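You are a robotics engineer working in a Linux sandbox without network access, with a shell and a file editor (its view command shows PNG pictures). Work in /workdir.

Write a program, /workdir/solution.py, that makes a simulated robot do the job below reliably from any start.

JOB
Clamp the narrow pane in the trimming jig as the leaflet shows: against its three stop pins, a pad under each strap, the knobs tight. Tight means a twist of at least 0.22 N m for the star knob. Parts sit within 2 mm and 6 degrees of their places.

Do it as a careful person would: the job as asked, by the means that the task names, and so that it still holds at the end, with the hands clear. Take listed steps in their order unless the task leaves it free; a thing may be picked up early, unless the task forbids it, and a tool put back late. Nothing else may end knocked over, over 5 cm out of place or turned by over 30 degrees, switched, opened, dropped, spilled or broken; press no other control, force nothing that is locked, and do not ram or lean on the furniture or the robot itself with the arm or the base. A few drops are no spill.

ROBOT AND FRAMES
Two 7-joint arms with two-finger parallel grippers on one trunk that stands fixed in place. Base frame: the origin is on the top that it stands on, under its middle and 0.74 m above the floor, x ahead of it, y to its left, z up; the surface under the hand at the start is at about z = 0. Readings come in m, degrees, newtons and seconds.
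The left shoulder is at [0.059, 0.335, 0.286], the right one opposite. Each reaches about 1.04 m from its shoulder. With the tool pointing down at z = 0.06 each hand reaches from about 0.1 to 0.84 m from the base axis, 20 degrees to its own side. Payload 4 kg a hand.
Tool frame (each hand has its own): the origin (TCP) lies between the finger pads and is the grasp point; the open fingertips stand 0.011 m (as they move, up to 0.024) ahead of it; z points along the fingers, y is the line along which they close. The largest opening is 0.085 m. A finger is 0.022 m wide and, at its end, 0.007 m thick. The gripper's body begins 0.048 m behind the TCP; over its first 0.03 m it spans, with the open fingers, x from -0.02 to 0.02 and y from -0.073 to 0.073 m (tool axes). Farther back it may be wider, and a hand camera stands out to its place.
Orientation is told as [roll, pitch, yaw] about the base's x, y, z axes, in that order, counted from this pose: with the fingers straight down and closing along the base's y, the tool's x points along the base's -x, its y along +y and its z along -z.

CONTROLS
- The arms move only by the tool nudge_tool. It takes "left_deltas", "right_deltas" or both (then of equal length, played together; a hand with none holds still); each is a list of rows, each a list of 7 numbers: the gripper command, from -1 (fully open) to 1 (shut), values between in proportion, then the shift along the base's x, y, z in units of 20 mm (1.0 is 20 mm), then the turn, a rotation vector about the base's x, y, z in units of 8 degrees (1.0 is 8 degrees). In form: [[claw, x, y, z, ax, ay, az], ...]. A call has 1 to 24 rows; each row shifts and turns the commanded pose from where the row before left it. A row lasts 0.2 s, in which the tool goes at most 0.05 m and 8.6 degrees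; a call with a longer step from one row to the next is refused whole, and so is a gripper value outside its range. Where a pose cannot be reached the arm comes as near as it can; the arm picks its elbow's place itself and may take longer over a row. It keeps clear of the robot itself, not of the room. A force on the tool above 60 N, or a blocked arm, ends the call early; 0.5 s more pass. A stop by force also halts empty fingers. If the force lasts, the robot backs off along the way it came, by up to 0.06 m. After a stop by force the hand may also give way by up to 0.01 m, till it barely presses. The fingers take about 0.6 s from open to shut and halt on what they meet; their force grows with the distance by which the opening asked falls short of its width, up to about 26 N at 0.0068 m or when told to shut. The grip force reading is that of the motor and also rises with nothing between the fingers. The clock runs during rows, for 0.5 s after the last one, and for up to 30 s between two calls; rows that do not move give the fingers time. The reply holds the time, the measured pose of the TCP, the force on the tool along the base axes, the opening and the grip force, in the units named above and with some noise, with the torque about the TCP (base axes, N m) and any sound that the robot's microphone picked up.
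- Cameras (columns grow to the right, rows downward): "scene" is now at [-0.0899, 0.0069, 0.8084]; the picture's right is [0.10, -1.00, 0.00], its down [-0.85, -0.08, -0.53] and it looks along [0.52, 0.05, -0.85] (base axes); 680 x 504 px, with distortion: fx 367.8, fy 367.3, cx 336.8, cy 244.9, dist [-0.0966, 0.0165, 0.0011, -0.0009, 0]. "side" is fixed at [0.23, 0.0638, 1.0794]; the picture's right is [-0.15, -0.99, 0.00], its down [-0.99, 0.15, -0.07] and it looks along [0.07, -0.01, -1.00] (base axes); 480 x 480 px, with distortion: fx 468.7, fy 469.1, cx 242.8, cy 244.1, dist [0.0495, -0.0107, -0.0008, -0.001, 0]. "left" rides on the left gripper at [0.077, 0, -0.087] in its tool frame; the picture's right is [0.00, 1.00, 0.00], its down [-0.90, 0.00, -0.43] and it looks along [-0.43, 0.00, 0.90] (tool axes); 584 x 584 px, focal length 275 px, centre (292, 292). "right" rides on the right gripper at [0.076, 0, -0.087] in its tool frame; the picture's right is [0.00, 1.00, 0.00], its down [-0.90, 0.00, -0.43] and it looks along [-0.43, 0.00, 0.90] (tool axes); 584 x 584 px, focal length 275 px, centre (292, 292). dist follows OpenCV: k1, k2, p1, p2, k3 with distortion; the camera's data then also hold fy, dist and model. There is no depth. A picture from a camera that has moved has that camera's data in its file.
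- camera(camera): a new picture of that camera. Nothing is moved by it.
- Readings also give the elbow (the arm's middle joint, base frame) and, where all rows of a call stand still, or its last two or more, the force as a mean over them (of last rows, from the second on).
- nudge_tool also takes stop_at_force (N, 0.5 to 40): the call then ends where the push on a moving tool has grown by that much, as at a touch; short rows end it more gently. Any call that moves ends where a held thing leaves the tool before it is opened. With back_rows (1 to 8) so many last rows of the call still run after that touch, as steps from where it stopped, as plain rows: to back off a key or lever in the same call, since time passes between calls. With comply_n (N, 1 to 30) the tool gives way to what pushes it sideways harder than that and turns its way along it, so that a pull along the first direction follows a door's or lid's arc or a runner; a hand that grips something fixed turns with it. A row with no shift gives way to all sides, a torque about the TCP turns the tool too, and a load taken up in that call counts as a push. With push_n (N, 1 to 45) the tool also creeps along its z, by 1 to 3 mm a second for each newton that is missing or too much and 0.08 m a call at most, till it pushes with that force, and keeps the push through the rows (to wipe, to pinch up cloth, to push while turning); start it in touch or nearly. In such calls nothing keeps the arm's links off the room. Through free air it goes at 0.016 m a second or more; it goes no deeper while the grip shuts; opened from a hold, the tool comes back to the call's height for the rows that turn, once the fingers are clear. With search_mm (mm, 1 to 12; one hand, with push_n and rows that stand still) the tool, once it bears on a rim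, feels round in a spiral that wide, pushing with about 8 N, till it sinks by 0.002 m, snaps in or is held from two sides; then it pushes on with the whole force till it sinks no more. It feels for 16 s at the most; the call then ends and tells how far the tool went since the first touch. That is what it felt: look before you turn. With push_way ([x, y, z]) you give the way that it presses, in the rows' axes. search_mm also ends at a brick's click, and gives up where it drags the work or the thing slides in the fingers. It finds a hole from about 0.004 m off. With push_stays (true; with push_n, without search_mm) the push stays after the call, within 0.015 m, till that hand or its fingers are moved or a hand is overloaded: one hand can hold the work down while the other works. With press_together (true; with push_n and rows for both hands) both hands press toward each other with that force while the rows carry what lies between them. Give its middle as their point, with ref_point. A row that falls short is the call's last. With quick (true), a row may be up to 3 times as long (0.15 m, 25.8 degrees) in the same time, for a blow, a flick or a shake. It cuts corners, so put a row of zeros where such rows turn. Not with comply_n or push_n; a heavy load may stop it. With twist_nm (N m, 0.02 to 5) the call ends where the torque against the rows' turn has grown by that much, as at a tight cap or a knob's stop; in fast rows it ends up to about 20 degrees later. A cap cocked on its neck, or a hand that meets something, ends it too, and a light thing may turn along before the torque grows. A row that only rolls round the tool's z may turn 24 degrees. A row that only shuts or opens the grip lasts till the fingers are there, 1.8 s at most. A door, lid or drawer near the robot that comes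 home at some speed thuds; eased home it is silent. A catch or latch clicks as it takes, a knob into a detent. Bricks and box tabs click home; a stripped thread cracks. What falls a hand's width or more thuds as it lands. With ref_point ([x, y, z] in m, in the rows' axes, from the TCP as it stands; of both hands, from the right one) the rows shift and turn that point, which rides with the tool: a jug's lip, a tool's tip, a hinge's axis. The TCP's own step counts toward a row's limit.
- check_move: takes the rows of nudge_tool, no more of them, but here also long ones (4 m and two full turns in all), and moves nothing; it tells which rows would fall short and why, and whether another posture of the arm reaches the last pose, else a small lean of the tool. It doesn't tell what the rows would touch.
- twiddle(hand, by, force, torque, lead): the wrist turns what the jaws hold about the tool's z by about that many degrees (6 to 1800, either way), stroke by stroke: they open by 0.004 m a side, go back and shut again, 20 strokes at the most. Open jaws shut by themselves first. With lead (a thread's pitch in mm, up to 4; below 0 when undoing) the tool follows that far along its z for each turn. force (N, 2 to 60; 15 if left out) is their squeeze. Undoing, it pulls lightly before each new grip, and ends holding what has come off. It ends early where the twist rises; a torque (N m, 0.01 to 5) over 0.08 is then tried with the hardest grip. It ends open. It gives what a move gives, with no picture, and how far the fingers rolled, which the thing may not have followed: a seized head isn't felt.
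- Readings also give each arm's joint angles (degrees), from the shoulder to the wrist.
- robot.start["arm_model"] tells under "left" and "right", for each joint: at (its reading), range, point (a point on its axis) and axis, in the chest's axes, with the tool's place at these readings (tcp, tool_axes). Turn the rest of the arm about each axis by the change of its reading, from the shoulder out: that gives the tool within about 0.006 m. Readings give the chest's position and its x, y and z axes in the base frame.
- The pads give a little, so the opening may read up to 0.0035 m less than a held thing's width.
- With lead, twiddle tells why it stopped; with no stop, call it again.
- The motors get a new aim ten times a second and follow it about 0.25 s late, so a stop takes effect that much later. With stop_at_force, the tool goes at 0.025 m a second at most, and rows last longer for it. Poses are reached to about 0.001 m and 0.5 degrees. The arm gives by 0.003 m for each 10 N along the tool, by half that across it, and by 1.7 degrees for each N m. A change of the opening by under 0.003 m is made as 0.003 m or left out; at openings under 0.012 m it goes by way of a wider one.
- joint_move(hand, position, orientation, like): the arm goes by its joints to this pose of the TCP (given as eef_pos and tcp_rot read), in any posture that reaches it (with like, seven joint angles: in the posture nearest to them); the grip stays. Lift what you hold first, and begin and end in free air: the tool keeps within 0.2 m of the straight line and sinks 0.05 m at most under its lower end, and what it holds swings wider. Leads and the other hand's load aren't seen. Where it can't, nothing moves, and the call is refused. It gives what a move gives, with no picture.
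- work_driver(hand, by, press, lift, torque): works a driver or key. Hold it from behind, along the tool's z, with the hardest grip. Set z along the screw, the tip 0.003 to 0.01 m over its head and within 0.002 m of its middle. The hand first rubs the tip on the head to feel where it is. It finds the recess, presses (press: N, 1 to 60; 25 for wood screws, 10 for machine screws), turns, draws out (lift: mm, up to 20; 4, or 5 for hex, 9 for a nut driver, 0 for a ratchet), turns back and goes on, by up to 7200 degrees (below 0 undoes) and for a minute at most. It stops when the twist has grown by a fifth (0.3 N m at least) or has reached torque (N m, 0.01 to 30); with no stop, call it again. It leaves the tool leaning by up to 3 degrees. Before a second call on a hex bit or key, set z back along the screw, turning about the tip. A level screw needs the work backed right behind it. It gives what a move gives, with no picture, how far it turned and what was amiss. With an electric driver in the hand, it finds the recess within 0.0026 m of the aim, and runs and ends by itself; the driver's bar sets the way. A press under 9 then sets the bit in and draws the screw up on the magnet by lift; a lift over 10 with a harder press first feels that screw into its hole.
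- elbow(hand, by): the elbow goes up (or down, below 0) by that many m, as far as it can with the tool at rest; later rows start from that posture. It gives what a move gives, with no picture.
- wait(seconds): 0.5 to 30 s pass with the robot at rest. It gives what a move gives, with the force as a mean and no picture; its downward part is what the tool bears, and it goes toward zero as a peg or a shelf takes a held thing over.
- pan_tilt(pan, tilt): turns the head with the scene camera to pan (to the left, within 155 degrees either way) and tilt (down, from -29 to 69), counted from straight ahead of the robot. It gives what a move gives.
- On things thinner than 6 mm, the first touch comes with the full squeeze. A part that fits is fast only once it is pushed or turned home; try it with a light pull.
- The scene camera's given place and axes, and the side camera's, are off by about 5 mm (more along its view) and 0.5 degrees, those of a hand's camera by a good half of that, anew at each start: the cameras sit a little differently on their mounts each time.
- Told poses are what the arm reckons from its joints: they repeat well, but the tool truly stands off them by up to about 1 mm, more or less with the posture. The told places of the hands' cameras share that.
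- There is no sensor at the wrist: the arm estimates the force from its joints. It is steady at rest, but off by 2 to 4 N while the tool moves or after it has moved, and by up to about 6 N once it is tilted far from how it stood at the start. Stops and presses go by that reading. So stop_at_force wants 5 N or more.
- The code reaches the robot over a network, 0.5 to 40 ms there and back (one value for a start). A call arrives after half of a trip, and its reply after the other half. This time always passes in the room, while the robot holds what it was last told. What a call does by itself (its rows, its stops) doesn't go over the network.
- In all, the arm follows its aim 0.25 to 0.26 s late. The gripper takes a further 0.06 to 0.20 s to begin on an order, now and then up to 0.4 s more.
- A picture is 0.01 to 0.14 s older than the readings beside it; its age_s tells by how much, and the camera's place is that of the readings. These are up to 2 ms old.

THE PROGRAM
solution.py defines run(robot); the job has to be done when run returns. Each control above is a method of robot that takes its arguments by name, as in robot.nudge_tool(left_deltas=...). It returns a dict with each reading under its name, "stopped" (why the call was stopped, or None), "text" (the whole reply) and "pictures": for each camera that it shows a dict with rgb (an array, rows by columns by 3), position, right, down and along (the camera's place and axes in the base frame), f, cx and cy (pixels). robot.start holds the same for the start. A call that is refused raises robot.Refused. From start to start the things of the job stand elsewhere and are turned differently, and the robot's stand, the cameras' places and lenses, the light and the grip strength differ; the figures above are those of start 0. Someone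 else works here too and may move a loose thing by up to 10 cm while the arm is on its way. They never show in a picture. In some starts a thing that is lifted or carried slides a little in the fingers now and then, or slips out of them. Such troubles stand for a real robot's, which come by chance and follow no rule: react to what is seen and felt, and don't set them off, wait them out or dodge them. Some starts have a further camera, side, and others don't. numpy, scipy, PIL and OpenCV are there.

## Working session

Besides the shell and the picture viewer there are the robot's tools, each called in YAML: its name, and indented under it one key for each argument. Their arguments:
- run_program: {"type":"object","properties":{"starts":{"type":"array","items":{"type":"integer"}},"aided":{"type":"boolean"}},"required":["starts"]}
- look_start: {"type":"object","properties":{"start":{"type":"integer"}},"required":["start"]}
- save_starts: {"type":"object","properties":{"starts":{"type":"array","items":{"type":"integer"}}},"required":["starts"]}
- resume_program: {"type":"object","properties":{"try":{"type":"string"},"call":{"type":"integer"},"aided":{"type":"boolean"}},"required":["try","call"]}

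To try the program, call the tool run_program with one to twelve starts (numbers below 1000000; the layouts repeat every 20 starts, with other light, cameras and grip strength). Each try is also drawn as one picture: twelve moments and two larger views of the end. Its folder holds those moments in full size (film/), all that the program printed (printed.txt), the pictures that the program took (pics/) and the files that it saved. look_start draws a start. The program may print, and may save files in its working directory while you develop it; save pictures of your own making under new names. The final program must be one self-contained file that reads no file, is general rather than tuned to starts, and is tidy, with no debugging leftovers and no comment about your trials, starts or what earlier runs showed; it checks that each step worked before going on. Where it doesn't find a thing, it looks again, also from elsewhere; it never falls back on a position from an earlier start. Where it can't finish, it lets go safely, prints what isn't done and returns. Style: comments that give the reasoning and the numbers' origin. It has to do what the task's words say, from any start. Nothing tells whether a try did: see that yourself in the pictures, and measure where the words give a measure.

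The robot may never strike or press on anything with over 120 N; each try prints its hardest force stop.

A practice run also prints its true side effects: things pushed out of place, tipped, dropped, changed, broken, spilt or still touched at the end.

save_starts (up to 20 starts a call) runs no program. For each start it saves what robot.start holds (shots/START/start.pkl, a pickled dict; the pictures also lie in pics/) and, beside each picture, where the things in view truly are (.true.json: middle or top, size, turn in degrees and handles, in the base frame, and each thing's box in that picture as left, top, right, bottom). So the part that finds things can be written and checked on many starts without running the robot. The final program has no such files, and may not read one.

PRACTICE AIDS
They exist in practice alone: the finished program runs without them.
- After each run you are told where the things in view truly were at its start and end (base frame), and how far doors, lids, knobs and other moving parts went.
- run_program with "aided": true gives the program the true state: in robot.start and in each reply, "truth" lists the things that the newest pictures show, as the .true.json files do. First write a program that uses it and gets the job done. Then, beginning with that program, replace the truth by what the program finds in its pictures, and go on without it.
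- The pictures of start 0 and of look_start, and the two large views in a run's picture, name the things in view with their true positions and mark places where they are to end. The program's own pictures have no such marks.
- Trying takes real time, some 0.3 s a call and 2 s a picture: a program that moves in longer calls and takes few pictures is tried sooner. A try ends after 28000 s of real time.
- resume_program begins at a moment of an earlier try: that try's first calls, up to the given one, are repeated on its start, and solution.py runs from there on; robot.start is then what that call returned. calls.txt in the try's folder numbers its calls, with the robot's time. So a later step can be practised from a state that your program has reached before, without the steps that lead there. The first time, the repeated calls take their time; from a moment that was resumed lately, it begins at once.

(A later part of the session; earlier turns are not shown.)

```bash
cd /workdir; grep -v "hop \|judge" runs/007_start4/printed.txt | cut -c1-250 | head -210
```

```text
== end stop pin t=0
      [pic 0 call 11]
      [pic 1 call 18]
      cal view [351.3   1.3  23.6] 0.9 [ 28.7  31.7 -29.3  98.9  18.3  54.2 134.6]
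      [pic 2 call 20]
      cal view [357.1   3.   23.6] 0.89 [43.1 28.7 -7.5 99.3  4.4 52.4 58. ]
      [pic 3 call 22]
      cal view [358.5  -3.3  23.5] 0.93 [ 61.7  28.7  19.3 100.2 -11.3  53.  -30.4]
      [pic 4 call 24]
      cal view [351.8  -2.8  23.6] 0.9 [  80.2   34.3   48.4  100.9  -29.4   58.4 -118. ]
   cal right [-3.577  2.384  4.631  0.335  0.153 -0.198  3.436  2.193  0.267] 0.17 [355.195  -0.582  20.      0.311]
      [pic 5 call 36]
      cal view [350.8  -1.   25.5] 0.85 [ 27.7  31.2 -30.2  99.8  18.9  53.9 134.8]
      [pic 6 call 38]
      cal view [355.   -5.6  25.7] 0.87 [ 43.6  28.   -6.5 100.2   4.   52.   58.8]
      [pic 7 call 40]
      cal view [360.1   0.2  25.6] 0.89 [ 61.9  28.2  20.  100.9 -11.6  53.  -30.2]
      [pic 8 call 42]
      cal view [353.4   3.3  25.3] 0.85 [  79.5   33.2   47.4  101.8  -28.5   57.5 -118.9]
   cal left [ 2.711  0.447  6.798 -0.292 -0.294 -0.09   2.096 -4.152 -0.071] 0.22 [355.452  -0.902  20.     -0.372]
      things: pin block [406. 268.  19.] 0.76/0.89; pane [273. 307.   7.] 0.92/0.60; stop pin ON ITS SIDE [419. 167.   9.] 0.94/0.82; stop pin [479. 218.  24.] 0.77/0.92; stop pin [489. 351.  24.] 0.72/0.91; star knob [ 380. -281.   18.] 1.00/0.82; s
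== end stop pin t=80
   pick stop pin on its side [419. 167.   9.] left lean 45 cost 7.7 spare 12
      [pic 9 call 46]
      things: pin block [406. 268.  19.] 0.76/0.89; pane [273. 307.   7.] 0.92/0.60; stop pin [489. 351.  24.] 0.72/0.91; star knob [ 380. -281.   18.] 1.00/0.82; star knob [ 216. -216.   18.] 0.94/0.77; pad [217. -59.  11.] 1.00/0.87; pad [ 310. -28
      [pic 10 call 49]
      two views [ 0.05 -0.29 -0.99] 0.76 [421.1 144.7   8. ] -82.4
      gripped 17.5 [-0.2  2.6  0.2]
      [pic 11 call 55]
      load kept [0.49 0.03 0.  ] 0.76 slid [-0.5  -0.08  1.65] [ 0.  -3.7  0. ] 0.75 17.5
   put stop pin on the bench [520. -23.  36.] lean 45 cost 7.5 spare 12
      [pic 12 call 64]
      things: pin block [406. 268.  19.] 0.76/0.89; pane [273. 307.   7.] 0.92/0.60; stop pin [489. 351.  24.] 0.72/0.91; star knob [ 380. -281.   18.] 1.00/0.82; star knob [ 216. -216.   18.] 0.94/0.77; pad [217. -59.  11.] 1.00/0.87; pad [ 310. -28
== end stop pin t=132
   pick stop pin upright [520. -40.  24.] left lean 0 cost 0.0 spare 12
      [pic 13 call 68]
      things: pin block [406. 268.  19.] 0.76/0.89; pane [273. 307.   7.] 0.92/0.60; stop pin [489. 351.  24.] 0.72/0.91; star knob [ 380. -281.   18.] 1.00/0.82; star knob [ 216. -216.   18.] 0.94/0.77; pad [217. -59.  11.] 1.00/0.87; pad [ 310. -28
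      [pic 14 call 71]
      two views [-0.14 -0.27 -0.68] 0.9 [519.8 -40.7  -0.7] -0.0
      gripped 18.0 [-1.8  1.2 -1.2]
      [pic 15 call 81]
      load kept [-0.08  0.5  -0.  ] 0.71 slid [-1.42  0.28  1.79] [ 0.   5.1 -0. ] 0.69 18.0
   put stop pin in end stop pin [356.  84.  49.] lean 0 cost 0.7 spare 12
      [pic 16 call 85]
      load kept [0.42 0.36 0.  ] 0.86 slid [-0.89  0.14  1.75] [ 0.   2.7 -0. ] 0.87 17.5
      [pic 17 call 87]
      load kept [-0.01 -0.26  0.  ] 0.81 slid [ 0.85 -0.14 -1.27] [ 0.1 -5.6  0. ] 0.8 17.5
      jig [-0.98  0.15 -0.04] -0.37 0.87
      lowered [ 0.04 -0.04  2.06] [-0.7  1.4  0.4] False
      [pic 18 call 97]
      jig [-0.83 -0.05  0.09] -0.38 0.85
== left stop pin t=174
   pick stop pin upright [481. 219.  24.] left lean 0 cost 0.0 spare 12
      [pic 19 call 101]
      things: pane [273. 307.   7.] 0.92/0.60; star knob [ 380. -281.   18.] 1.00/0.82; star knob [ 216. -216.   18.] 0.94/0.77; pad [217. -59.  11.] 1.00/0.87; pad [ 310. -285.   11.] 0.95/0.77; strap [ 339. -196.   10.] 0.93/0.84; strap [ 473. -202
      [pic 20 call 104]
      two views [-0.23 -0.25 -0.99] 0.92 [480.4 218.2  -1. ] -0.0
      gripped 18.0 [-0.9  0.8  0.8]
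      [pic 21 call 109]
      load kept [-0.35  0.02  0.  ] 0.9 slid [-0.48 -0.    0.16] [ 0.1 -0.2  0. ] 0.9 18.0
   put stop pin in left stop pin [320.  50.  49.] lean 0 cost 0.6 spare 12
      [pic 22 call 113]
      load kept [0.52 0.37 0.  ] 0.89 slid [-0.9   0.16  1.85] [-0.   4.3 -0. ] 0.86 18.0
      [pic 23 call 115]
      load kept [-0.13 -0.18  0.  ] 0.89 slid [ 0.18 -0.13 -0.42] [ 0.  -1.4  0. ] 0.89 18.0
      jig [-0.43 -0.33  0.1 ] -0.41 0.85
      lowered [-0.19 -0.29  1.91] [-0.4  1.3 -0.1] False
      [pic 24 call 124]
      jig [-0.59 -0.22  0.09] -0.36 0.84
== right stop pin t=208
   pick stop pin upright [490. 352.  24.] left lean 0 cost 0.0 spare 12
      [pic 25 call 129]
      things: star knob [ 380. -281.   18.] 1.00/0.82; star knob [ 216. -216.   18.] 0.94/0.77; pad [217. -59.  11.] 1.00/0.87; pad [ 310. -285.   11.] 0.95/0.77; strap [ 339. -196.   10.] 0.93/0.84; strap [ 473. -202.   10.] 0.81/0.77; pin block [40
      [pic 26 call 132]
      two views [ 0.07 -0.32 -0.4 ] 0.9 [489.  352.3  -0.4] 0.0
      gripped 18.0 [-1.   2.1  1.5]
      [pic 27 call 137]
      load kept [ 0.3  -0.03  0.  ] 0.26 slid [ 0.33 -0.25 10.25] [ 0.  -4.5 -0. ] 0.81 17.5
      SLID
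   put stop pin in right stop pin [316. -52.  59.] lean 5 cost 0.7 spare 12
      stopped: stopped (left hand): the held thing left the tool; the commanded pose is now the measured one
Trouble: the stop pin slipped out of the left hand.
== right stop pin t=228
Trouble: the left arm fell short of [476. 302. 154.].
== right stop pin t=230
      [pic 28 call 142]
      things: star knob [ 380. -281.   18.] 1.00/0.82; star knob [ 216. -216.   18.] 0.94/0.77; pad [217. -59.  11.] 1.00/0.87; pad [ 310. -285.   11.] 0.95/0.77; strap [ 339. -196.   10.] 0.93/0.84; strap [ 473. -202.   10.] 0.81/0.77; pin block [40
      jig [-1.35  1.73 -0.19] -0.29 0.33
== right stop pin t=232
   pick stop pin on its side [494. 300.   9.] left lean 60 cost 7.1 spare 12
      [pic 29 call 146]
      things: star knob [ 380. -281.   18.] 1.00/0.82; star knob [ 216. -216.   18.] 0.94/0.77; pad [217. -59.  11.] 1.00/0.87; pad [ 310. -285.   11.] 0.95/0.77; strap [ 339. -196.   10.] 0.93/0.84; strap [ 473. -202.   10.] 0.81/0.77; pane [276. 31
      [pic 30 call 149]
      two views [-0.25 -0.19 -1.08] 0.68 [501.6 276.9   7.9] -64.1
      gripped 17.5 [0.8 4.  1.7]
      [pic 31 call 154]
      load kept [-0.29  0.26  0.  ] 0.68 slid [0.79 0.17 1.77] [ -0.  -15.6  -0. ] 0.7 17.5
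   put stop pin in right stop pin [304. -51.  53.] lean 30 cost 5.4 spare 12
      [pic 32 call 160]
      load kept [-1.49 -0.43 -0.  ] 0.47 slid [-0.58 -0.13 -2.53] [ 0.  2. -0.] 0.53 17.5
      SLID
      [pic 33 call 162]
      load kept [ 0.4  -0.27  0.  ] 0.51 slid [ 7.08  0.26 -9.59] [  0.1 -17.8  -0. ] 0.43 17.5
      jig [ 0.04 -0.13  0.2 ] -0.48 0.68
      lowered [ 0.09 -0.62  2.51] [-1.   3.1  0.2] False
      [pic 34 call 172]
      jig [-0.1   0.09  0.34] -0.44 0.77
== right stop pin t=294
      [pic 35 call 175]
      jig [ 0.49 -0.17 -0.03] -0.4 0.83
      [pic 36 call 178]
      jig [0.42 0.16 0.18] -0.36 0.88
      [pic 37 call 181]
      jig [ 0.21 -0.04  0.33] -0.35 0.88
      [pic 38 call 184]
      jig [ 0.17 -0.09  0.05] -0.33 0.84
      things: star knob [ 380. -281.   18.] 1.00/0.82; pad [ 310. -285.   11.] 0.95/0.77; pane [276. 311.   7.] 0.90/0.68; pin block [406. 271.  19.] 0.50/0.84; star knob [ 215. -216.   18.] 0.88/0.74; pad [218. -59.  11.] 0.98/0.85; strap [ 472. -20
== right stop pin t=317
   pick stop pin upright [323. -52.  30.] left lean 0 cost 1.4 spare 12
      [pic 39 call 187]
      things: star knob [ 380. -281.   18.] 1.00/0.82; pad [ 310. -285.   11.] 0.95/0.77; pane [276. 311.   7.] 0.90/0.68; pin block [406. 271.  19.] 0.50/0.84; strap [ 339. -196.   10.] 0.54/0.76; star knob [ 215. -216.   18.] 0.88/0.75; pad [218. -
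      [pic 40 call 190]
      two views [ 0.17 -0.21  0.19] 0.72 [322.9 -52.    6.2] -0.4
      gripped 18.0 [-0.9  1.6  0.5]
      [pic 41 call 195]
      load kept [-0.52  0.54  0.  ] 0.71 slid [-0.57  0.41  0.16] [ 0.1 -3.1  0. ] 0.74 18.0
   put stop pin in right stop pin [319. -50.  49.] lean 0 cost 0.4 spare 12
      [pic 42 call 198]
      load kept [0.12 0.07 0.  ] 0.7 slid [-0.7  -0.03  1.41] [ 0.  -1.2  0. ] 0.75 18.0
      [pic 43 call 200]
      load kept [0.02 0.14 0.  ] 0.63 slid [ 0.51  0.13 -0.48] [ 0.1 -5.3  0. ] 0.63 18.0
      jig [-0.01 -0.51  0.09] -0.37 0.82
      lowered [-0.03  0.16  2.  ] [-0.8  1.5 -0.2] False
      [pic 44 call 210]
      jig [ 0.35 -0.07  0.16] -0.35 0.83
== pane t=353
   pick pane upright [276. 311.   7.] right lean 0 cost 0.0 spare 12
      [pic 45 call 223]
      things: star knob [ 380. -281.   18.] 1.00/0.82; pad [ 310. -285.   11.] 0.95/0.77; strap [ 339. -196.   10.] 0.54/0.76; star knob [ 215. -216.   18.] 0.88/0.75; pad [218. -59.  11.] 0.81/0.85; strap [ 472. -203.   10.] 0.75/0.81; pin block [40
      [pic 46 call 226]
      two views [-0.09 -0.11 -0.54] 0.83 [276.2 309.4  -0.5] 5.8
      gripped 54.0 [-0.3  2.   2.1]
      [pic 47 call 231]
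      load kept [-0.16  0.23  0.  ] 0.77 slid [-0.15  0.21  0.2 ] [-0.   0.3 -0.1] 0.77 54.0
   put pane in pane [355.  -1.  43.] lean 0 cost 0.5 spare 12
      [pic 48 call 235]
      load kept [-0.04  0.25  0.  ] 0.79 slid [-0.03  0.24  0.15] [-0.   0.2  0. ] 0.79 54.0
      [pic 49 call 237]
      load kept [0.39 0.14 0.  ] 0.78 slid [0.39 0.14 0.05] [-0.   0.2  0. ] 0.78 54.0
      jig [-0.15  0.24  0.18] 0.22 0.81
      lowered [0.03 0.64 0.58] [-0.8  1.   0. ] False
      against [-2.87  3.44 -0.52] [ 0.6  1.2 -0.4]
      [pic 50 call 249]
      jig [-0.04  0.22 -0.06] 0.29 0.87
== left pad t=415
   pick pad upright [ 310. -285.   11.] left lean 0 cost 0.0 spare 12
      [pic 51 call 262]
      things: pad [218. -59.  11.] 0.81/0.85; pin block [406. 270.  19.] 0.46/0.84; star knob [ 382. -281.   18.] 1.00/0.80; star knob [ 217. -216.   18.] 0.61/0.76; pad [ 311. -286.   11.] 1.00/0.90; strap [ 475. -203.   10.] 0.83/0.84; strap [ 340.
      [pic 52 call 265]
      two views [-0.01  0.04  0.27] 0.86 [ 310.7 -285.8    0.3] 18.7
      gripped 28.0 [-1.  2.  2.]
      [pic 53 call 270]
      load kept [0.01 0.04 0.  ] 0.65 slid [-0.23 -0.01  0.36] [-0.1 -0.5  0.1] 0.66 28.0
   put pad in left pad [356.  35.  56.] lean 0 cost 2.4 spare 5
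      [pic 54 call 274]
      load kept [-0.2  -0.04  0.  ] 0.75 slid [-0.33 -0.05  0.14] [-0.   0.4  0. ] 0.77 28.0
      [pic 55 call 276]
      load kept [-0.04 -0.01  0.  ] 0.72 slid [ 0.31 -0.02  7.15] [ -0.  -20.3   0.1] 0.6 28.0
      jig [-0.07  0.19  0.34] -0.35 0.82
      lowered [ 0.19 -0.22  0.43] [-1.7  1.   2.2] False
      [pic 56 call 282]
      jig [-0.    0.16  0.09] -0.35 0.85
== right pad t=477
   pick pad upright [218. -59.  11.] left lean 0 cost 0.0 spare 12
      [pic 57 call 286]
      things: pin block [406. 270.  19.] 0.46/0.84; star knob [ 382. -281.   18.] 1.00/0.80; strap [ 475. -203.   10.] 0.83/0.84; strap [ 340. -196.   10.] 0.69/0.79; star knob [ 216. -217.   18.] 0.88/0.85; pad [218. -60.  11.] 1.00/0.89
      [pic 58 call 289]
      two views [-0.32  0.16 -0.05] 0.84 [217.5 -59.7  -0. ] 62.0
      gripped 28.0 [-1.6  1.7 -0.1]
      [pic 59 call 294]
      load kept [-0.14  0.77  0.  ] 0.72 slid [ 0.78 -0.08  1.17] [ -0.  -21.7   0. ] 0.55 28.0
   put pad in right pad [356. -37.  56.] lean 0 cost 2.0 spare 8
      [pic 60 call 297]
      load kept [ 0.22 -0.87 -0.  ] 0.71 slid [ 5.84 -0.17 -5.46] [-0.1 -7.6 -0.1] 0.65 28.0
      [pic 61 call 299]
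      load kept [ 0.23 -0.38 -0.  ] 0.68 slid [ 0.53 -0.14 -0.61] [ 0.  -0.2  0. ] 0.77 28.0
      jig [0.3  0.3  0.03] -0.37 0.88
      lowered [0.01 0.09 0.99] [-0.6  1.4  0.2] False
      [pic 62 call 308]
      jig [0.42 0.2  0.05] -0.37 0.88
== left strap t=514
   pick strap upright [ 475. -203.   10.] left lean 0 cost 0.1 spare 12
      [pic 63 call 312]
      things: pin block [406. 270.  19.] 0.46/0.84; star knob [ 216. -217.   18.] 0.88/0.85; star knob [ 380. -281.   18.] 0.79/0.77; strap [ 474. -202.   10.] 0.96/0.75; strap [ 340. -195.   10.] 0.85/0.81
      [pic 64 call 315]
      two views [-0.07 -0.   -0.24] 0.04 [ 479.9 -201.4   -0.2] 6.0
Trouble: the strap is no longer where it was.
== left strap t=531
      [pic 65 call 318]
      things: pin block [406. 270.  19.] 0.46/0.84; star knob [ 216. -217.   18.] 0.88/0.85; star knob [ 381. -281.   18.] 0.96/0.77; strap [ 540. -271.   10.] 0.96/0.80; strap [ 340. -195.   10.] 0.89/0.81
      jig [1.65 0.59 0.17] -0.32 0.81
== left strap t=535
   pick strap upright [ 540. -271.   10.] right lean 0 cost 0.0 spare 12
      [pic 66 call 330]
      things: pin block [406. 270.  19.] 0.46/0.84; star knob [ 216. -217.   18.] 0.88/0.85; strap [ 340. -195.   10.] 0.89/0.81; star knob [ 381. -282.   18.] 0.74/0.82; strap [ 540. -270.   10.] 0.89/0.80
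      [pic 67 call 333]
      two views [-0.15  0.01  0.03] 0.8 [ 546.5 -269.9    0. ] -0.3
      gripped 22.0 [-1.6  2.3  4.6]
      [pic 68 call 338]
      load kept [0.25 0.05 0.  ] 0.8 slid [-0.02  0.05  0.33] [ 0.  -0.  -0.7] 0.8 22.0
```

View /workdir/runs/007_start4/film.png

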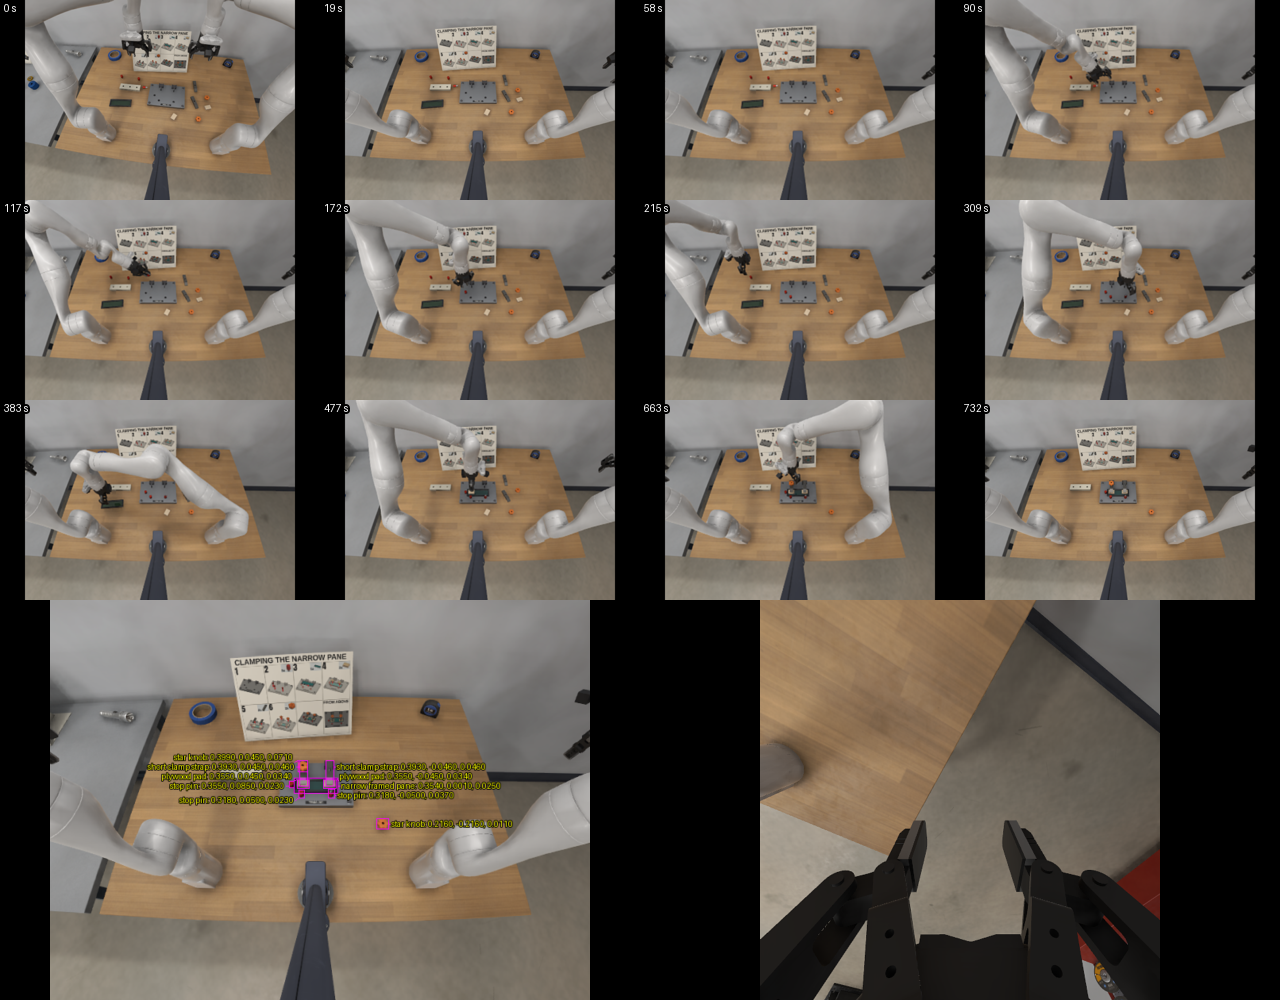

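```bash
cd /workdir && ls dev runs && wc -l dev/p*.py && cat build.sh && cat dev/p1_geom.py dev/p2_models.py
```

```text
dev:
base.py
g1.py
g2.py
g3.pkl
g3.py
g4.py
g5.py
g6.py
ld.py
models0.py
mont.py
p1_geom.py
p2_models.py
p3_view.py
p4_arm.py
p5_hand.py
p6_world.py
p7_plan.py
p8_job.py
p9_dev.py
replay.py
t1.py
t_detect.py
t_false.py
t_plan.py
t_rep.py
zoom.py

runs:
002_start0
003_start0
004_start0
005_start3
006_start3
007_start4
007_start8
  214 dev/p1_geom.py
  232 dev/p2_models.py
  376 dev/p3_view.py
   74 dev/p4_arm.py
  122 dev/p5_hand.py
  328 dev/p6_world.py
  147 dev/p7_plan.py
  370 dev/p8_job.py
   25 dev/p9_dev.py
 1888 total
cd /workdir
if [ "$1" = final ]; then cat dev/p[1-8]_*.py | grep -v '# dev$' > solution.py; else cat dev/p[1-9]_*.py > solution.py; fi
python3 -c "import ast;ast.parse(open('solution.py').read())"
import collections
import functools
import itertools

import cv2
import numpy as np
from scipy.spatial import ConvexHull
from scipy.spatial.transform import Rotation

# ----------------------------------------------------------------------------
# Poses.  Lengths are mm and angles degrees everywhere; a pose is a 4x4 matrix.
# ----------------------------------------------------------------------------
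EX, EY, EZ = np.eye(3)


def unit(v):
    v = np.asarray(v, float)
    return v / np.maximum(np.linalg.norm(v, axis=-1, keepdims=True), 1e-12)


def wrap(angle, period=360.0):
    return (angle + period / 2) % period - period / 2


def pose(place=(0, 0, 0), turn=(0, 0, 0)):
    """The pose at a place, turned by a rotation vector."""
    T = np.eye(4)
    T[:3, :3] = cv2.Rodrigues(np.radians(np.array(turn, float)))[0]
    T[:3, 3] = place
    return T


def flat(x, y, z=0.0, yaw=0.0):
    return pose((x, y, z), (0, 0, yaw))


def raised(T, dz):
    return flat(0, 0, dz) @ T


def inv(T):
    out = np.eye(4)
    out[:3, :3] = T[:3, :3].T
    out[:3, 3] = -T[:3, :3].T @ T[:3, 3]
    return out


def apply(T, points):
    return np.asarray(points, float) @ T[:3, :3].T + T[:3, 3]


def turn_of(R):
    return np.degrees(Rotation.from_matrix(R[:3, :3]).as_rotvec())


def axis_turns(angles, axis):
    """Rotation matrices about "z" or "y"."""
    c, s = np.cos(np.radians(angles)), np.sin(np.radians(angles))
    i, j = (0, 1) if axis == "z" else (2, 0)
    R = np.tile(np.eye(3), (len(angles), 1, 1))
    R[:, i, i], R[:, j, j], R[:, j, i], R[:, i, j] = c, c, s, -s
    return R


def heading(v):
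    return np.degrees(np.arctan2(v[1], v[0]))


def angle_between(a, b):
    return np.degrees(np.arccos(np.clip(unit(a) @ unit(b), -1, 1)))


def lean_of(tool):
    """How far a tool is from pointing straight down."""
    return angle_between(tool[:3, 2], -EZ)


def norm(v):
    return float(np.linalg.norm(v))


# ----------------------------------------------------------------------------
# Shapes: convex solids (for hiding and for clearance) and the edges they show.
# ----------------------------------------------------------------------------
def corners(xs, ys, zs):
    return np.array(list(itertools.product(xs, ys, zs)), float)


def ring(radius, z, centre=(0, 0), count=24):
    a = np.arange(count) * 2 * np.pi / count
    return np.c_[centre[0] + radius * np.cos(a), centre[1] + radius * np.sin(a), np.full(count, float(z))]


class Solid:
    """A convex body: its corners, the planes that bound it, and a wire of points on its skin."""

    def __init__(self, points, spacing=4.0):
        self.points = np.asarray(points, float)
        hull = ConvexHull(self.points)
        self.planes = hull.equations[np.unique(hull.equations.round(3) + 0.0, axis=0, return_index=True)[1]]
        pairs = {tuple(sorted(pair)) for face in hull.simplices for pair in itertools.combinations(face, 2)}
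        wire = np.vstack([np.linspace(a, b, int(norm(b - a) / spacing) + 2) for a, b in self.points[list(pairs)]])
        self.wire = np.vstack([self.points, wire[np.unique((wire / spacing).round(), axis=0, return_index=True)[1]]])
        self.low, self.high = self.points.min(0), self.points.max(0)

    def moved(self, T):
        out = object.__new__(Solid)
        out.points, out.wire = apply(T, self.points), apply(T, self.wire)
        out.low, out.high = out.points.min(0), out.points.max(0)
        normals = self.planes[:, :3] @ T[:3, :3].T
        out.planes = np.c_[normals, self.planes[:, 3] - normals @ T[:3, 3]]
        return out

    def gap(self, points):
        """How far points are outside (a lower bound; below 0 inside)."""
        return (points @ self.planes[:, :3].T + self.planes[:, 3]).max(-1)

    def hides(self, points, eye, grow=0.0):
        """Which sight lines from the points to the eye pass through the body."""
        start = points @ self.planes[:, :3].T + self.planes[:, 3] - grow
        slope = self.planes[:, :3] @ eye + self.planes[:, 3] - grow - start
        cross = -start / np.where(np.abs(slope) < 1e-9, 1e-9, slope)
        enter = np.where(slope < -1e-9, cross, 0).max(1, initial=0)
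        leave = np.where(slope >= -1e-9, cross, 1).min(1, initial=1)
        return enter < leave


def clearance(solids, others, enough):
    """The least gap between two sets of solids, counted up to enough."""
    least = enough
    for a, b in itertools.product(solids, others):
        if max((a.low - b.high).max(), (b.low - a.high).max()) < least:
            least = min(least, a.gap(b.wire).min(), b.gap(a.wire).min())
    return least


def rod(a, b, radius):
    """An eight-sided prism round the capsule from a to b."""
    way = unit(np.subtract(b, a))
    side = unit(np.cross(way, EX if abs(way[0]) < 0.9 else EY))
    rim = ring(radius * 1.05, 0, count=8) @ np.array([side, np.cross(way, side), way])
    return Solid(np.vstack([a + rim - 0.4 * radius * way, b + rim + 0.4 * radius * way,
                            a - radius * way, b + radius * way]), 25.0)


class Shape:
    """Solids and sample points on edges.  An edge has a way (its tangent) and the
    normals of its two faces; the outline of a cylinder is kept as axis and radius."""

    def __init__(self, spacing=2.0):
        self.spacing = spacing
        self.solids = []
        self.rows = np.zeros((0, 15))

    def add(self, points, ways, face_a, face_b, weight, radius=0.0, outline=False):
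        rows = np.zeros((len(points), 15))
        rows[:, 0:3], rows[:, 3:6], rows[:, 6:9], rows[:, 9:12] = points, unit(ways), face_a, face_b
        rows[:, 12:] = weight, radius, outline
        self.rows = np.vstack([self.rows, rows])

    def _along(self, a, b):
        a, b = np.asarray(a, float), np.asarray(b, float)
        count = max(1, int(norm(b - a) / self.spacing + 0.27))
        return a + np.outer((np.arange(count) + 1.0) / (count + 1), b - a), b - a

    def line(self, a, b, face_a=EZ, face_b=EZ, weight=1.0):
        self.add(*self._along(a, b), face_a, face_b, weight)

    def loop(self, points, side=None, weight=1.0, face=EZ):
        """A level, anticlockwise polygon; side +1 if its walls face out, -1 if in."""
        for a, b in zip(points, np.roll(points, -1, 0)):
            self.line(a, b, face, face if side is None else side * unit(np.cross(b - a, EZ)), weight)

    def circle(self, radius, z, centre=(0, 0), face=EZ, wall=False, weight=1.0, count=24, outline=False):
        out = ring(1, 0, count=count)
        self.add(ring(radius, z, centre, count), np.cross(EZ, out), face, out if wall else face, weight, 0, outline)

    def flank(self, radius, z0, z1, centre=(0, 0), weight=1.0):
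        for side in (-1, 1):
            self.add(*self._along((*centre, z0), (*centre, z1)), EZ, EZ, weight, side * radius)

    def body(self, points, weight=1.0, foot=0.3):
        """A polyhedron with all its edges.  Those at its foot count less, since the
        shadow that gathers there blurs them."""
        solid = Solid(points, 2 * self.spacing)
        self.solids.append(solid)
        on = np.abs(solid.points @ solid.planes[:, :3].T + solid.planes[:, 3]) < 0.02
        low = solid.points[:, 2] < solid.points[:, 2].min() + 0.02
        for i, j in itertools.combinations(range(len(on)), 2):
            faces = solid.planes[on[i] & on[j], :3]
            if len(faces) == 2 and weight:
                self.line(solid.points[i], solid.points[j], *faces, weight * (foot if low[i] and low[j] else 1))

    def fill(self, *points):
        self.solids.append(Solid(np.vstack(points)))

    def placed(self, T):
        return [solid.moved(T) for solid in self.solids]

    def edges(self, eye):
        """Edge points and ways as seen from an eye (shape's frame), and which face it."""
        points, ways, radius = self.rows[:, :3], self.rows[:, 3:6], self.rows[:, 13:14]
        sight = eye - points
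        across = sight - ways * (sight * ways).sum(1, keepdims=True)
        cos = np.minimum(np.abs(radius) / np.maximum(np.linalg.norm(across, axis=1, keepdims=True), 1e-6), 1)
        across = unit(across)
        points = points + np.abs(radius) * cos * across + radius * np.sqrt(1 - cos ** 2) * np.cross(ways, across)
        a, b = ((unit(sight) * self.rows[:, k:k + 3]).sum(1) > 0.02 for k in (6, 9))
        return points, ways, np.where(self.rows[:, 14] > 0, a ^ b, a | b) | (radius[:, 0] != 0)


def rectangle(x0, x1, y0, y1, z):
    return np.array([(x0, y0, z), (x1, y0, z), (x1, y1, z), (x0, y1, z)], float)


# ----------------------------------------------------------------------------
# The kit.  Sizes are those of the jig and its parts, measured on the real things;
# the places are those of the leaflet's view from above.  The jig's frame has its
# origin on the plate under the middle of the clamped pane, x towards the studs.
# ----------------------------------------------------------------------------
PLATE = 20.0                                        # height of the plate over the bench
HOLES = [(0.0, 84.3), (-36.3, 50.0), (-36.3, -50.0)]  # pane's half size + pin's radius + 0.3
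STUDS = [(44.0, 45.0), (44.0, -45.0)]
STUD_TOP = 47.0
SHANK = 14.0                                        # length of a pin's shank
GLASS = 7.5                                         # the glass's top over the pane's underside
HEEL = GLASS + 12.0                                 # pad's top, level with the heel blocks' seats
STRAP_TOP = HEEL + 12.0
THREAD = STUD_TOP - 6.0                             # a knob drops this far before its thread takes
PITCH = 1.25                                        # M8


def jig_shape():
    shape = Shape(4.0)
    shape.body(corners((-75, 95), (-125, 125), (-PLATE, 0)), foot=0.05)
    shape.loop(rectangle(-69.9, -58.1, -34.9, 34.9, 0))  # name plate
    for hole in HOLES:
        shape.circle(5.0, 0, hole, count=16)
        shape.circle(8.4, 0, hole)                       # bush
    for bolt in itertools.product((-61, 81), (-111, 111)):
        shape.fill(ring(9.5, 0, bolt, 8), ring(9.5, 7, bolt, 8))
    shape.spacing = 2.5
    for stud in STUDS:
        y = stud[1]
        shape.fill(ring(3.8, 0, stud, 12), ring(3.8, STUD_TOP, stud, 12))
        shape.flank(3.7, 0, STUD_TOP, stud)
        shape.fill(corners((66, 88), (y - 17, y + 17), (0, HEEL)))
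        for x, out in ((66.1, -EX), (88, EX)):
            shape.line((x, y - 12, HEEL), (x, y + 12, HEEL), out, EZ, 0.5)
            shape.line((x, y - 17, 0), (x, y + 17, 0), out, out, 0.5)
        for side in (-1, 1):                             # cheeks of the heel block
            wall = y + side * 16.9
            shape.fill(corners((66, 88), (wall, wall - side * 4), (0, 26)))
            shape.line((66, wall, 26), (88, wall, 26), side * EY, EZ)
            shape.line((66, wall, 0), (88, wall, 0), side * EY, side * EY, 0.5)
            for x, out in ((66.1, -EX), (88, EX)):
                shape.line((x, wall, 0), (x, wall, 26), out, side * EY)
    return shape


def pin_shape():
    """Origin at the shank's end.  The bare shank mirrors the bench, so it counts less."""
    shape = Shape(1.4)
    shape.fill(ring(9, SHANK, count=16), ring(9, 33, count=16), ring(8, 34, count=16))
    shape.fill(ring(4.7, 0, count=8), ring(4.7, SHANK, count=8))
    shape.flank(8.8, SHANK, 33)
    shape.circle(8.8, 33.1, wall=True, count=36, outline=True)
    shape.circle(8.8, SHANK + 0.4, face=-EZ, wall=True, count=36)
    shape.flank(4.7, 1, SHANK, weight=0.5)
    shape.circle(4.5, 0.5, face=-EZ, wall=True, weight=0.2)
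    return shape


def pane_shape():
    shape = Shape(3.0)
    shape.body(corners((-27, 27), (-75, 75), (0, 10.2)))
    shape.loop(rectangle(-21, 21, -69, 69, 10.2), weight=0.7)
    return shape


def pad_shape():
    shape = Shape(1.5)
    shape.body(corners((-13.95, 13.95), (-19.95, 19.95), (0.1, 11.8)))
    return shape


def strap_shape():
    """Origin under the hole, x towards the heel; the nose tapers from above."""
    shape = Shape(2.0)
    profile = [(-52.9, 0), (39.9, 0), (39.9, 11.9), (-30.4, 11.9), (-52.9, 4.5)]
    shape.body([(x, y, z) for x, z in profile for y in (-10.95, 10.95)])
    shape.circle(4.6, 11.9, count=32)
    shape.circle(4.6, 0, face=-EZ, count=32)
    return shape


def knob_shape():
    """Origin under the hub, a lobe along x."""
    shape = Shape(2.0)
    a = np.arange(72) * np.pi / 36
    radius = 15.9 + 1.65 * np.cos(6 * a) + 0.15 * np.cos(12 * a)
    star = np.c_[radius * np.cos(a), radius * np.sin(a), 0 * a]
    ways = np.roll(star, -1, 0) - np.roll(star, 1, 0)
    for z, face in ((21.2, EZ), (9.2, -EZ)):
        shape.add(star + z * EZ, ways, face, unit(np.cross(ways, EZ)), 1.0, outline=True)
    shape.circle(4.1, 22.0, count=32)
    shape.circle(4.1, 0.0, face=-EZ)
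    shape.circle(8.0, 0.0, face=-EZ, wall=True, weight=0.5)
    for k in range(3):
        bar = [(x * k_, y * m, z) for x, y in ((17.3, 1.5), (12.2, 7)) for k_ in (-1, 1) for m in (-1, 1) for z in (9.2, 21.2)]
        shape.fill(apply(flat(0, 0, 0, 60 * k), bar))
    shape.fill(ring(8, 0, count=12), ring(8, 9, count=12))
    return shape


def block_shape():
    shape = Shape(4.0)
    shape.body(corners((-22, 22), (-75, 75), (0, 20)))
    for y in BLOCK_HOLES:
        shape.circle(5.0, 20, (0, y), count=12)
    return shape


def leaflet_shape():
    """An A3 sheet on an easel, leaning back by 30 degrees; origin at the middle of its foot."""
    shape = Shape(12.0)
    shape.solids.append(Solid([(x, y, z) for x, z in ((0, 0), (193, 0), (160, 265), (153, 265))
                               for y in (-212, 212)], 12.0))
    sheet = np.array([(0, -212, 1), (0, 212, 1), (153, 212, 265), (153, -212, 265)], float)
    for a, b in zip(sheet, np.roll(sheet, 1, 0)):
        shape.line(a, b, unit((-265, 0, 153)), unit((-265, 0, 153)))
    return shape


BLOCK_HOLES = (-50.0, 0.0, 50.0)
JIG, LEAFLET = jig_shape(), leaflet_shape()


class Rest:
    """A way in which a part can lie.  T takes the part to a frame on the ground under
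    its coloured bulk, whose half sizes are half; period is its symmetry about the vertical."""

    def __init__(self, name, turn, middle, half, period):
        self.name, self.half, self.period = name, np.array(half[:2], float), period
        self.height = half[2]
        self.T = flat(0, 0, self.height) @ pose(turn=turn) @ pose(-np.array(middle, float))


# A way to hold a part: a point of it and an axis along which the jaws close there, its width,
# how far the fingertips reach down past the point, and a cost for the less sure ways.
Grip = collections.namedtuple("Grip", "point axis width bite cost")


class Kind:
    """A kind of part.  tint(a, b, light) picks its pixels from their red-green ratio,
    green-blue ratio and brightness, each as a logarithm relative to the bench's wood,
    which takes out the light and the camera's cast; grey parts can't be told from the
    jig that way.  halfway are the attitudes (rotation vectors) in which a part is put
    down when one grip can't turn it upright: it stays so, or topples upright."""

    def __init__(self, name, shape, tint, rests, grips=(), halfway=(), grey=False):
        self.name, self.shape, self.tint, self.rests = name, shape, tint, rests
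        self.grips, self.halfway, self.grey = grips, halfway, grey


SPOKES = ring(1, 0, count=12)
PIN = Kind(
    "stop pin", pin_shape(), lambda a, b, light: a > 0.52,
    [Rest("upright", (0, 0, 0), (0, 0, 24), (9, 9, 24), 0),
     Rest("on its side", (0, 90, 0), (0, 0, 24), (10, 9, 9), 360),
     Rest("upside down", (180, 0, 0), (0, 0, 24), (9, 9, 10), 0)],
    # The higher grip keeps a leaning finger's corner off the plate.
    [Grip((0, 0, z), axis, 18, 7.5, cost) for z, cost in ((24, 0), (28, 1)) for axis in SPOKES[:6]],
    90 * SPOKES)
PANE = Kind(
    "pane", pane_shape(), lambda a, b, light: (a + b < -0.25) | (light < -0.7),
    [Rest("upright", (0, 0, 0), (0, 0, 7), (27, 75, 7), 180)],
    [Grip((0, y, 6), EX, 54, 4, abs(y) / 10) for y in (0, -22, 22, -45, 45)], grey=True)
PAD = Kind(
    "pad", pad_shape(), lambda a, b, light: (light > 0.15) & (a + b > -0.36) & (a + b < -0.1),
    [Rest("upright", (0, 0, 0), (0, 0, 11), (14, 20, 11), 180),
     Rest("on its side", (0, 90, 0), (-13, 0, 6), (6, 20, 27), 180),
     Rest("on end", (90, 0, 0), (0, 19, 6), (14, 6, 39), 180)],
    # Shallow, so that the fingertips stay over the pane's frame; off the middle, they miss the pins.
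    [Grip((0, y, 6), EX, 28, 1.5, abs(y) / 30) for y in (0, -9, 9)] + [Grip((0, 0, 6), EY, 40, 1.5, 2)])
STRAP = Kind(
    "strap", strap_shape(), lambda a, b, light: (a + b < -0.27) & (light < 0.27),
    [Rest("upright", (0, 0, 0), (-6.5, 0, 10), (46.5, 11, 10), 360),
     Rest("upside down", (180, 0, 0), (-6.5, 0, 2), (46.5, 11, 10), 360),
     Rest("on its side", (90, 0, 0), (-6.5, 9, 6), (46.5, 6, 20), 360),
     Rest("on its side", (-90, 0, 0), (-6.5, -9, 6), (46.5, 6, 20), 360)],
    [Grip((x, 0, 6), EY, 22, 4, abs(x + 3) / 10) for x in (-3, -22, 22)] + [Grip((-3, 0, 6), EZ, 12, -1, 0)],
    # It topples upright from a roll under 61 degrees, and from a pitch well under 90.
    [(50, 0, 0), (-50, 0, 0), (0, 60, 0), (0, -60, 0)], grey=True)
KNOB = Kind(
    "star knob", knob_shape(), lambda a, b, light: (a > 0.16) & (a < 0.56) & (b > 0.12),
    [Rest("upright", (0, 0, 0), (0, 0, 18), (14, 14, 18), 60),
     Rest("upside down", (180, 0, 0), (0, 0, 14), (14, 14, 8), 60),
     Rest("leaning", (0, 45, 0), (0, 0, 16), (14, 14, 17), 360),
     Rest("leaning", (45, 0, 0), (0, 0, 16), (14, 14, 17), 360),
     Rest("on its side", (0, 90, 0), (0, 0, 15), (6, 15, 17.2), 360),
     Rest("on its side", (90, 0, 0), (0, 0, 15), (15, 6, 17.2), 360)],
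    # Every other axis runs between the lobes, where each finger bears on two of them.
    [Grip((0, 0, 15.5), SPOKES[k], 34.4, 7, 1 - k % 2) for k in range(6)],
    90 * SPOKES)
BLOCK = Kind(
    "pin block", block_shape(), lambda a, b, light: (light > 0.17) & (a + b < -0.3),
    [Rest("upright", (0, 0, 0), (0, 0, 19), (22, 75, 19), 180)], grey=True)
KINDS = (BLOCK, PANE, PIN, KNOB, PAD, STRAP)


# ----------------------------------------------------------------------------
# The robot's own body, from its description and from pictures of it.
# ----------------------------------------------------------------------------
OPEN = 85.0


def tip_reach(opening):
    """How far the fingertips stand ahead of the TCP: they swing on 57 mm links."""
    return np.sqrt(57.15 ** 2 - (opening / 2 - 5.1) ** 2) - 32.6


@functools.lru_cache(None)
def finger_solids(opening):
    tip, y = tip_reach(opening), opening / 2
    links = [(11.0, [(y, tip), (y + 7, tip), (y, tip - 38), (y + 7, tip - 38)]),
             (7.5, [(y + 7, tip - 3), (y + 11.5, tip - 9), (y + 15, tip - 40), (y + 7, tip - 40)]),
             (19.5, [(y + 1, tip - 39), (y + 14, tip - 39), (y + 14, tip - 48), (6, -85), (22, -85)]),
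             (14.0, [(y + 13, tip - 39), (y + 31, tip - 43), (y + 32, tip - 54), (66, -90), (30, -90)])]
    return [Solid([(k * x, side * y, z) for y, z in outline for k in (-1, 1)])
            for x, outline in links for side in (-1, 1)]


PALM = Solid(np.vstack([corners((-20, 20), (-30, 30), (-48,)), ring(38, -75, count=12), ring(38, -85, count=12)]), 6.0)
WRIST = [Solid(np.vstack([ring(40, -85, count=12), ring(48, -160, count=12), ring(48, -310, count=12)]), 15.0),
         Solid(corners((35, 96), (-22, 22), (-114, -80)), 10.0),    # hand camera
         Solid(corners((-56, -30), (-24, 24), (-116, -75)), 10.0),  # box opposite it
         Solid(corners((35, 76), (-49, 49), (-168, -124)), 12.0)]   # the wrist's sensor head
TRUNK = [Solid(np.vstack([ring(62, 0, count=12), ring(62, 95, count=12)]), 15.0),
         Solid(corners((-110, 100), (-27, 27), (70, 122)), 15.0),
         rod(np.array([-10.0, 0, 110]), np.array([-150.0, 0, 520]), 30)]


def hand_solids(opening):
    return finger_solids(int(round(opening))) + [PALM] + WRIST
```

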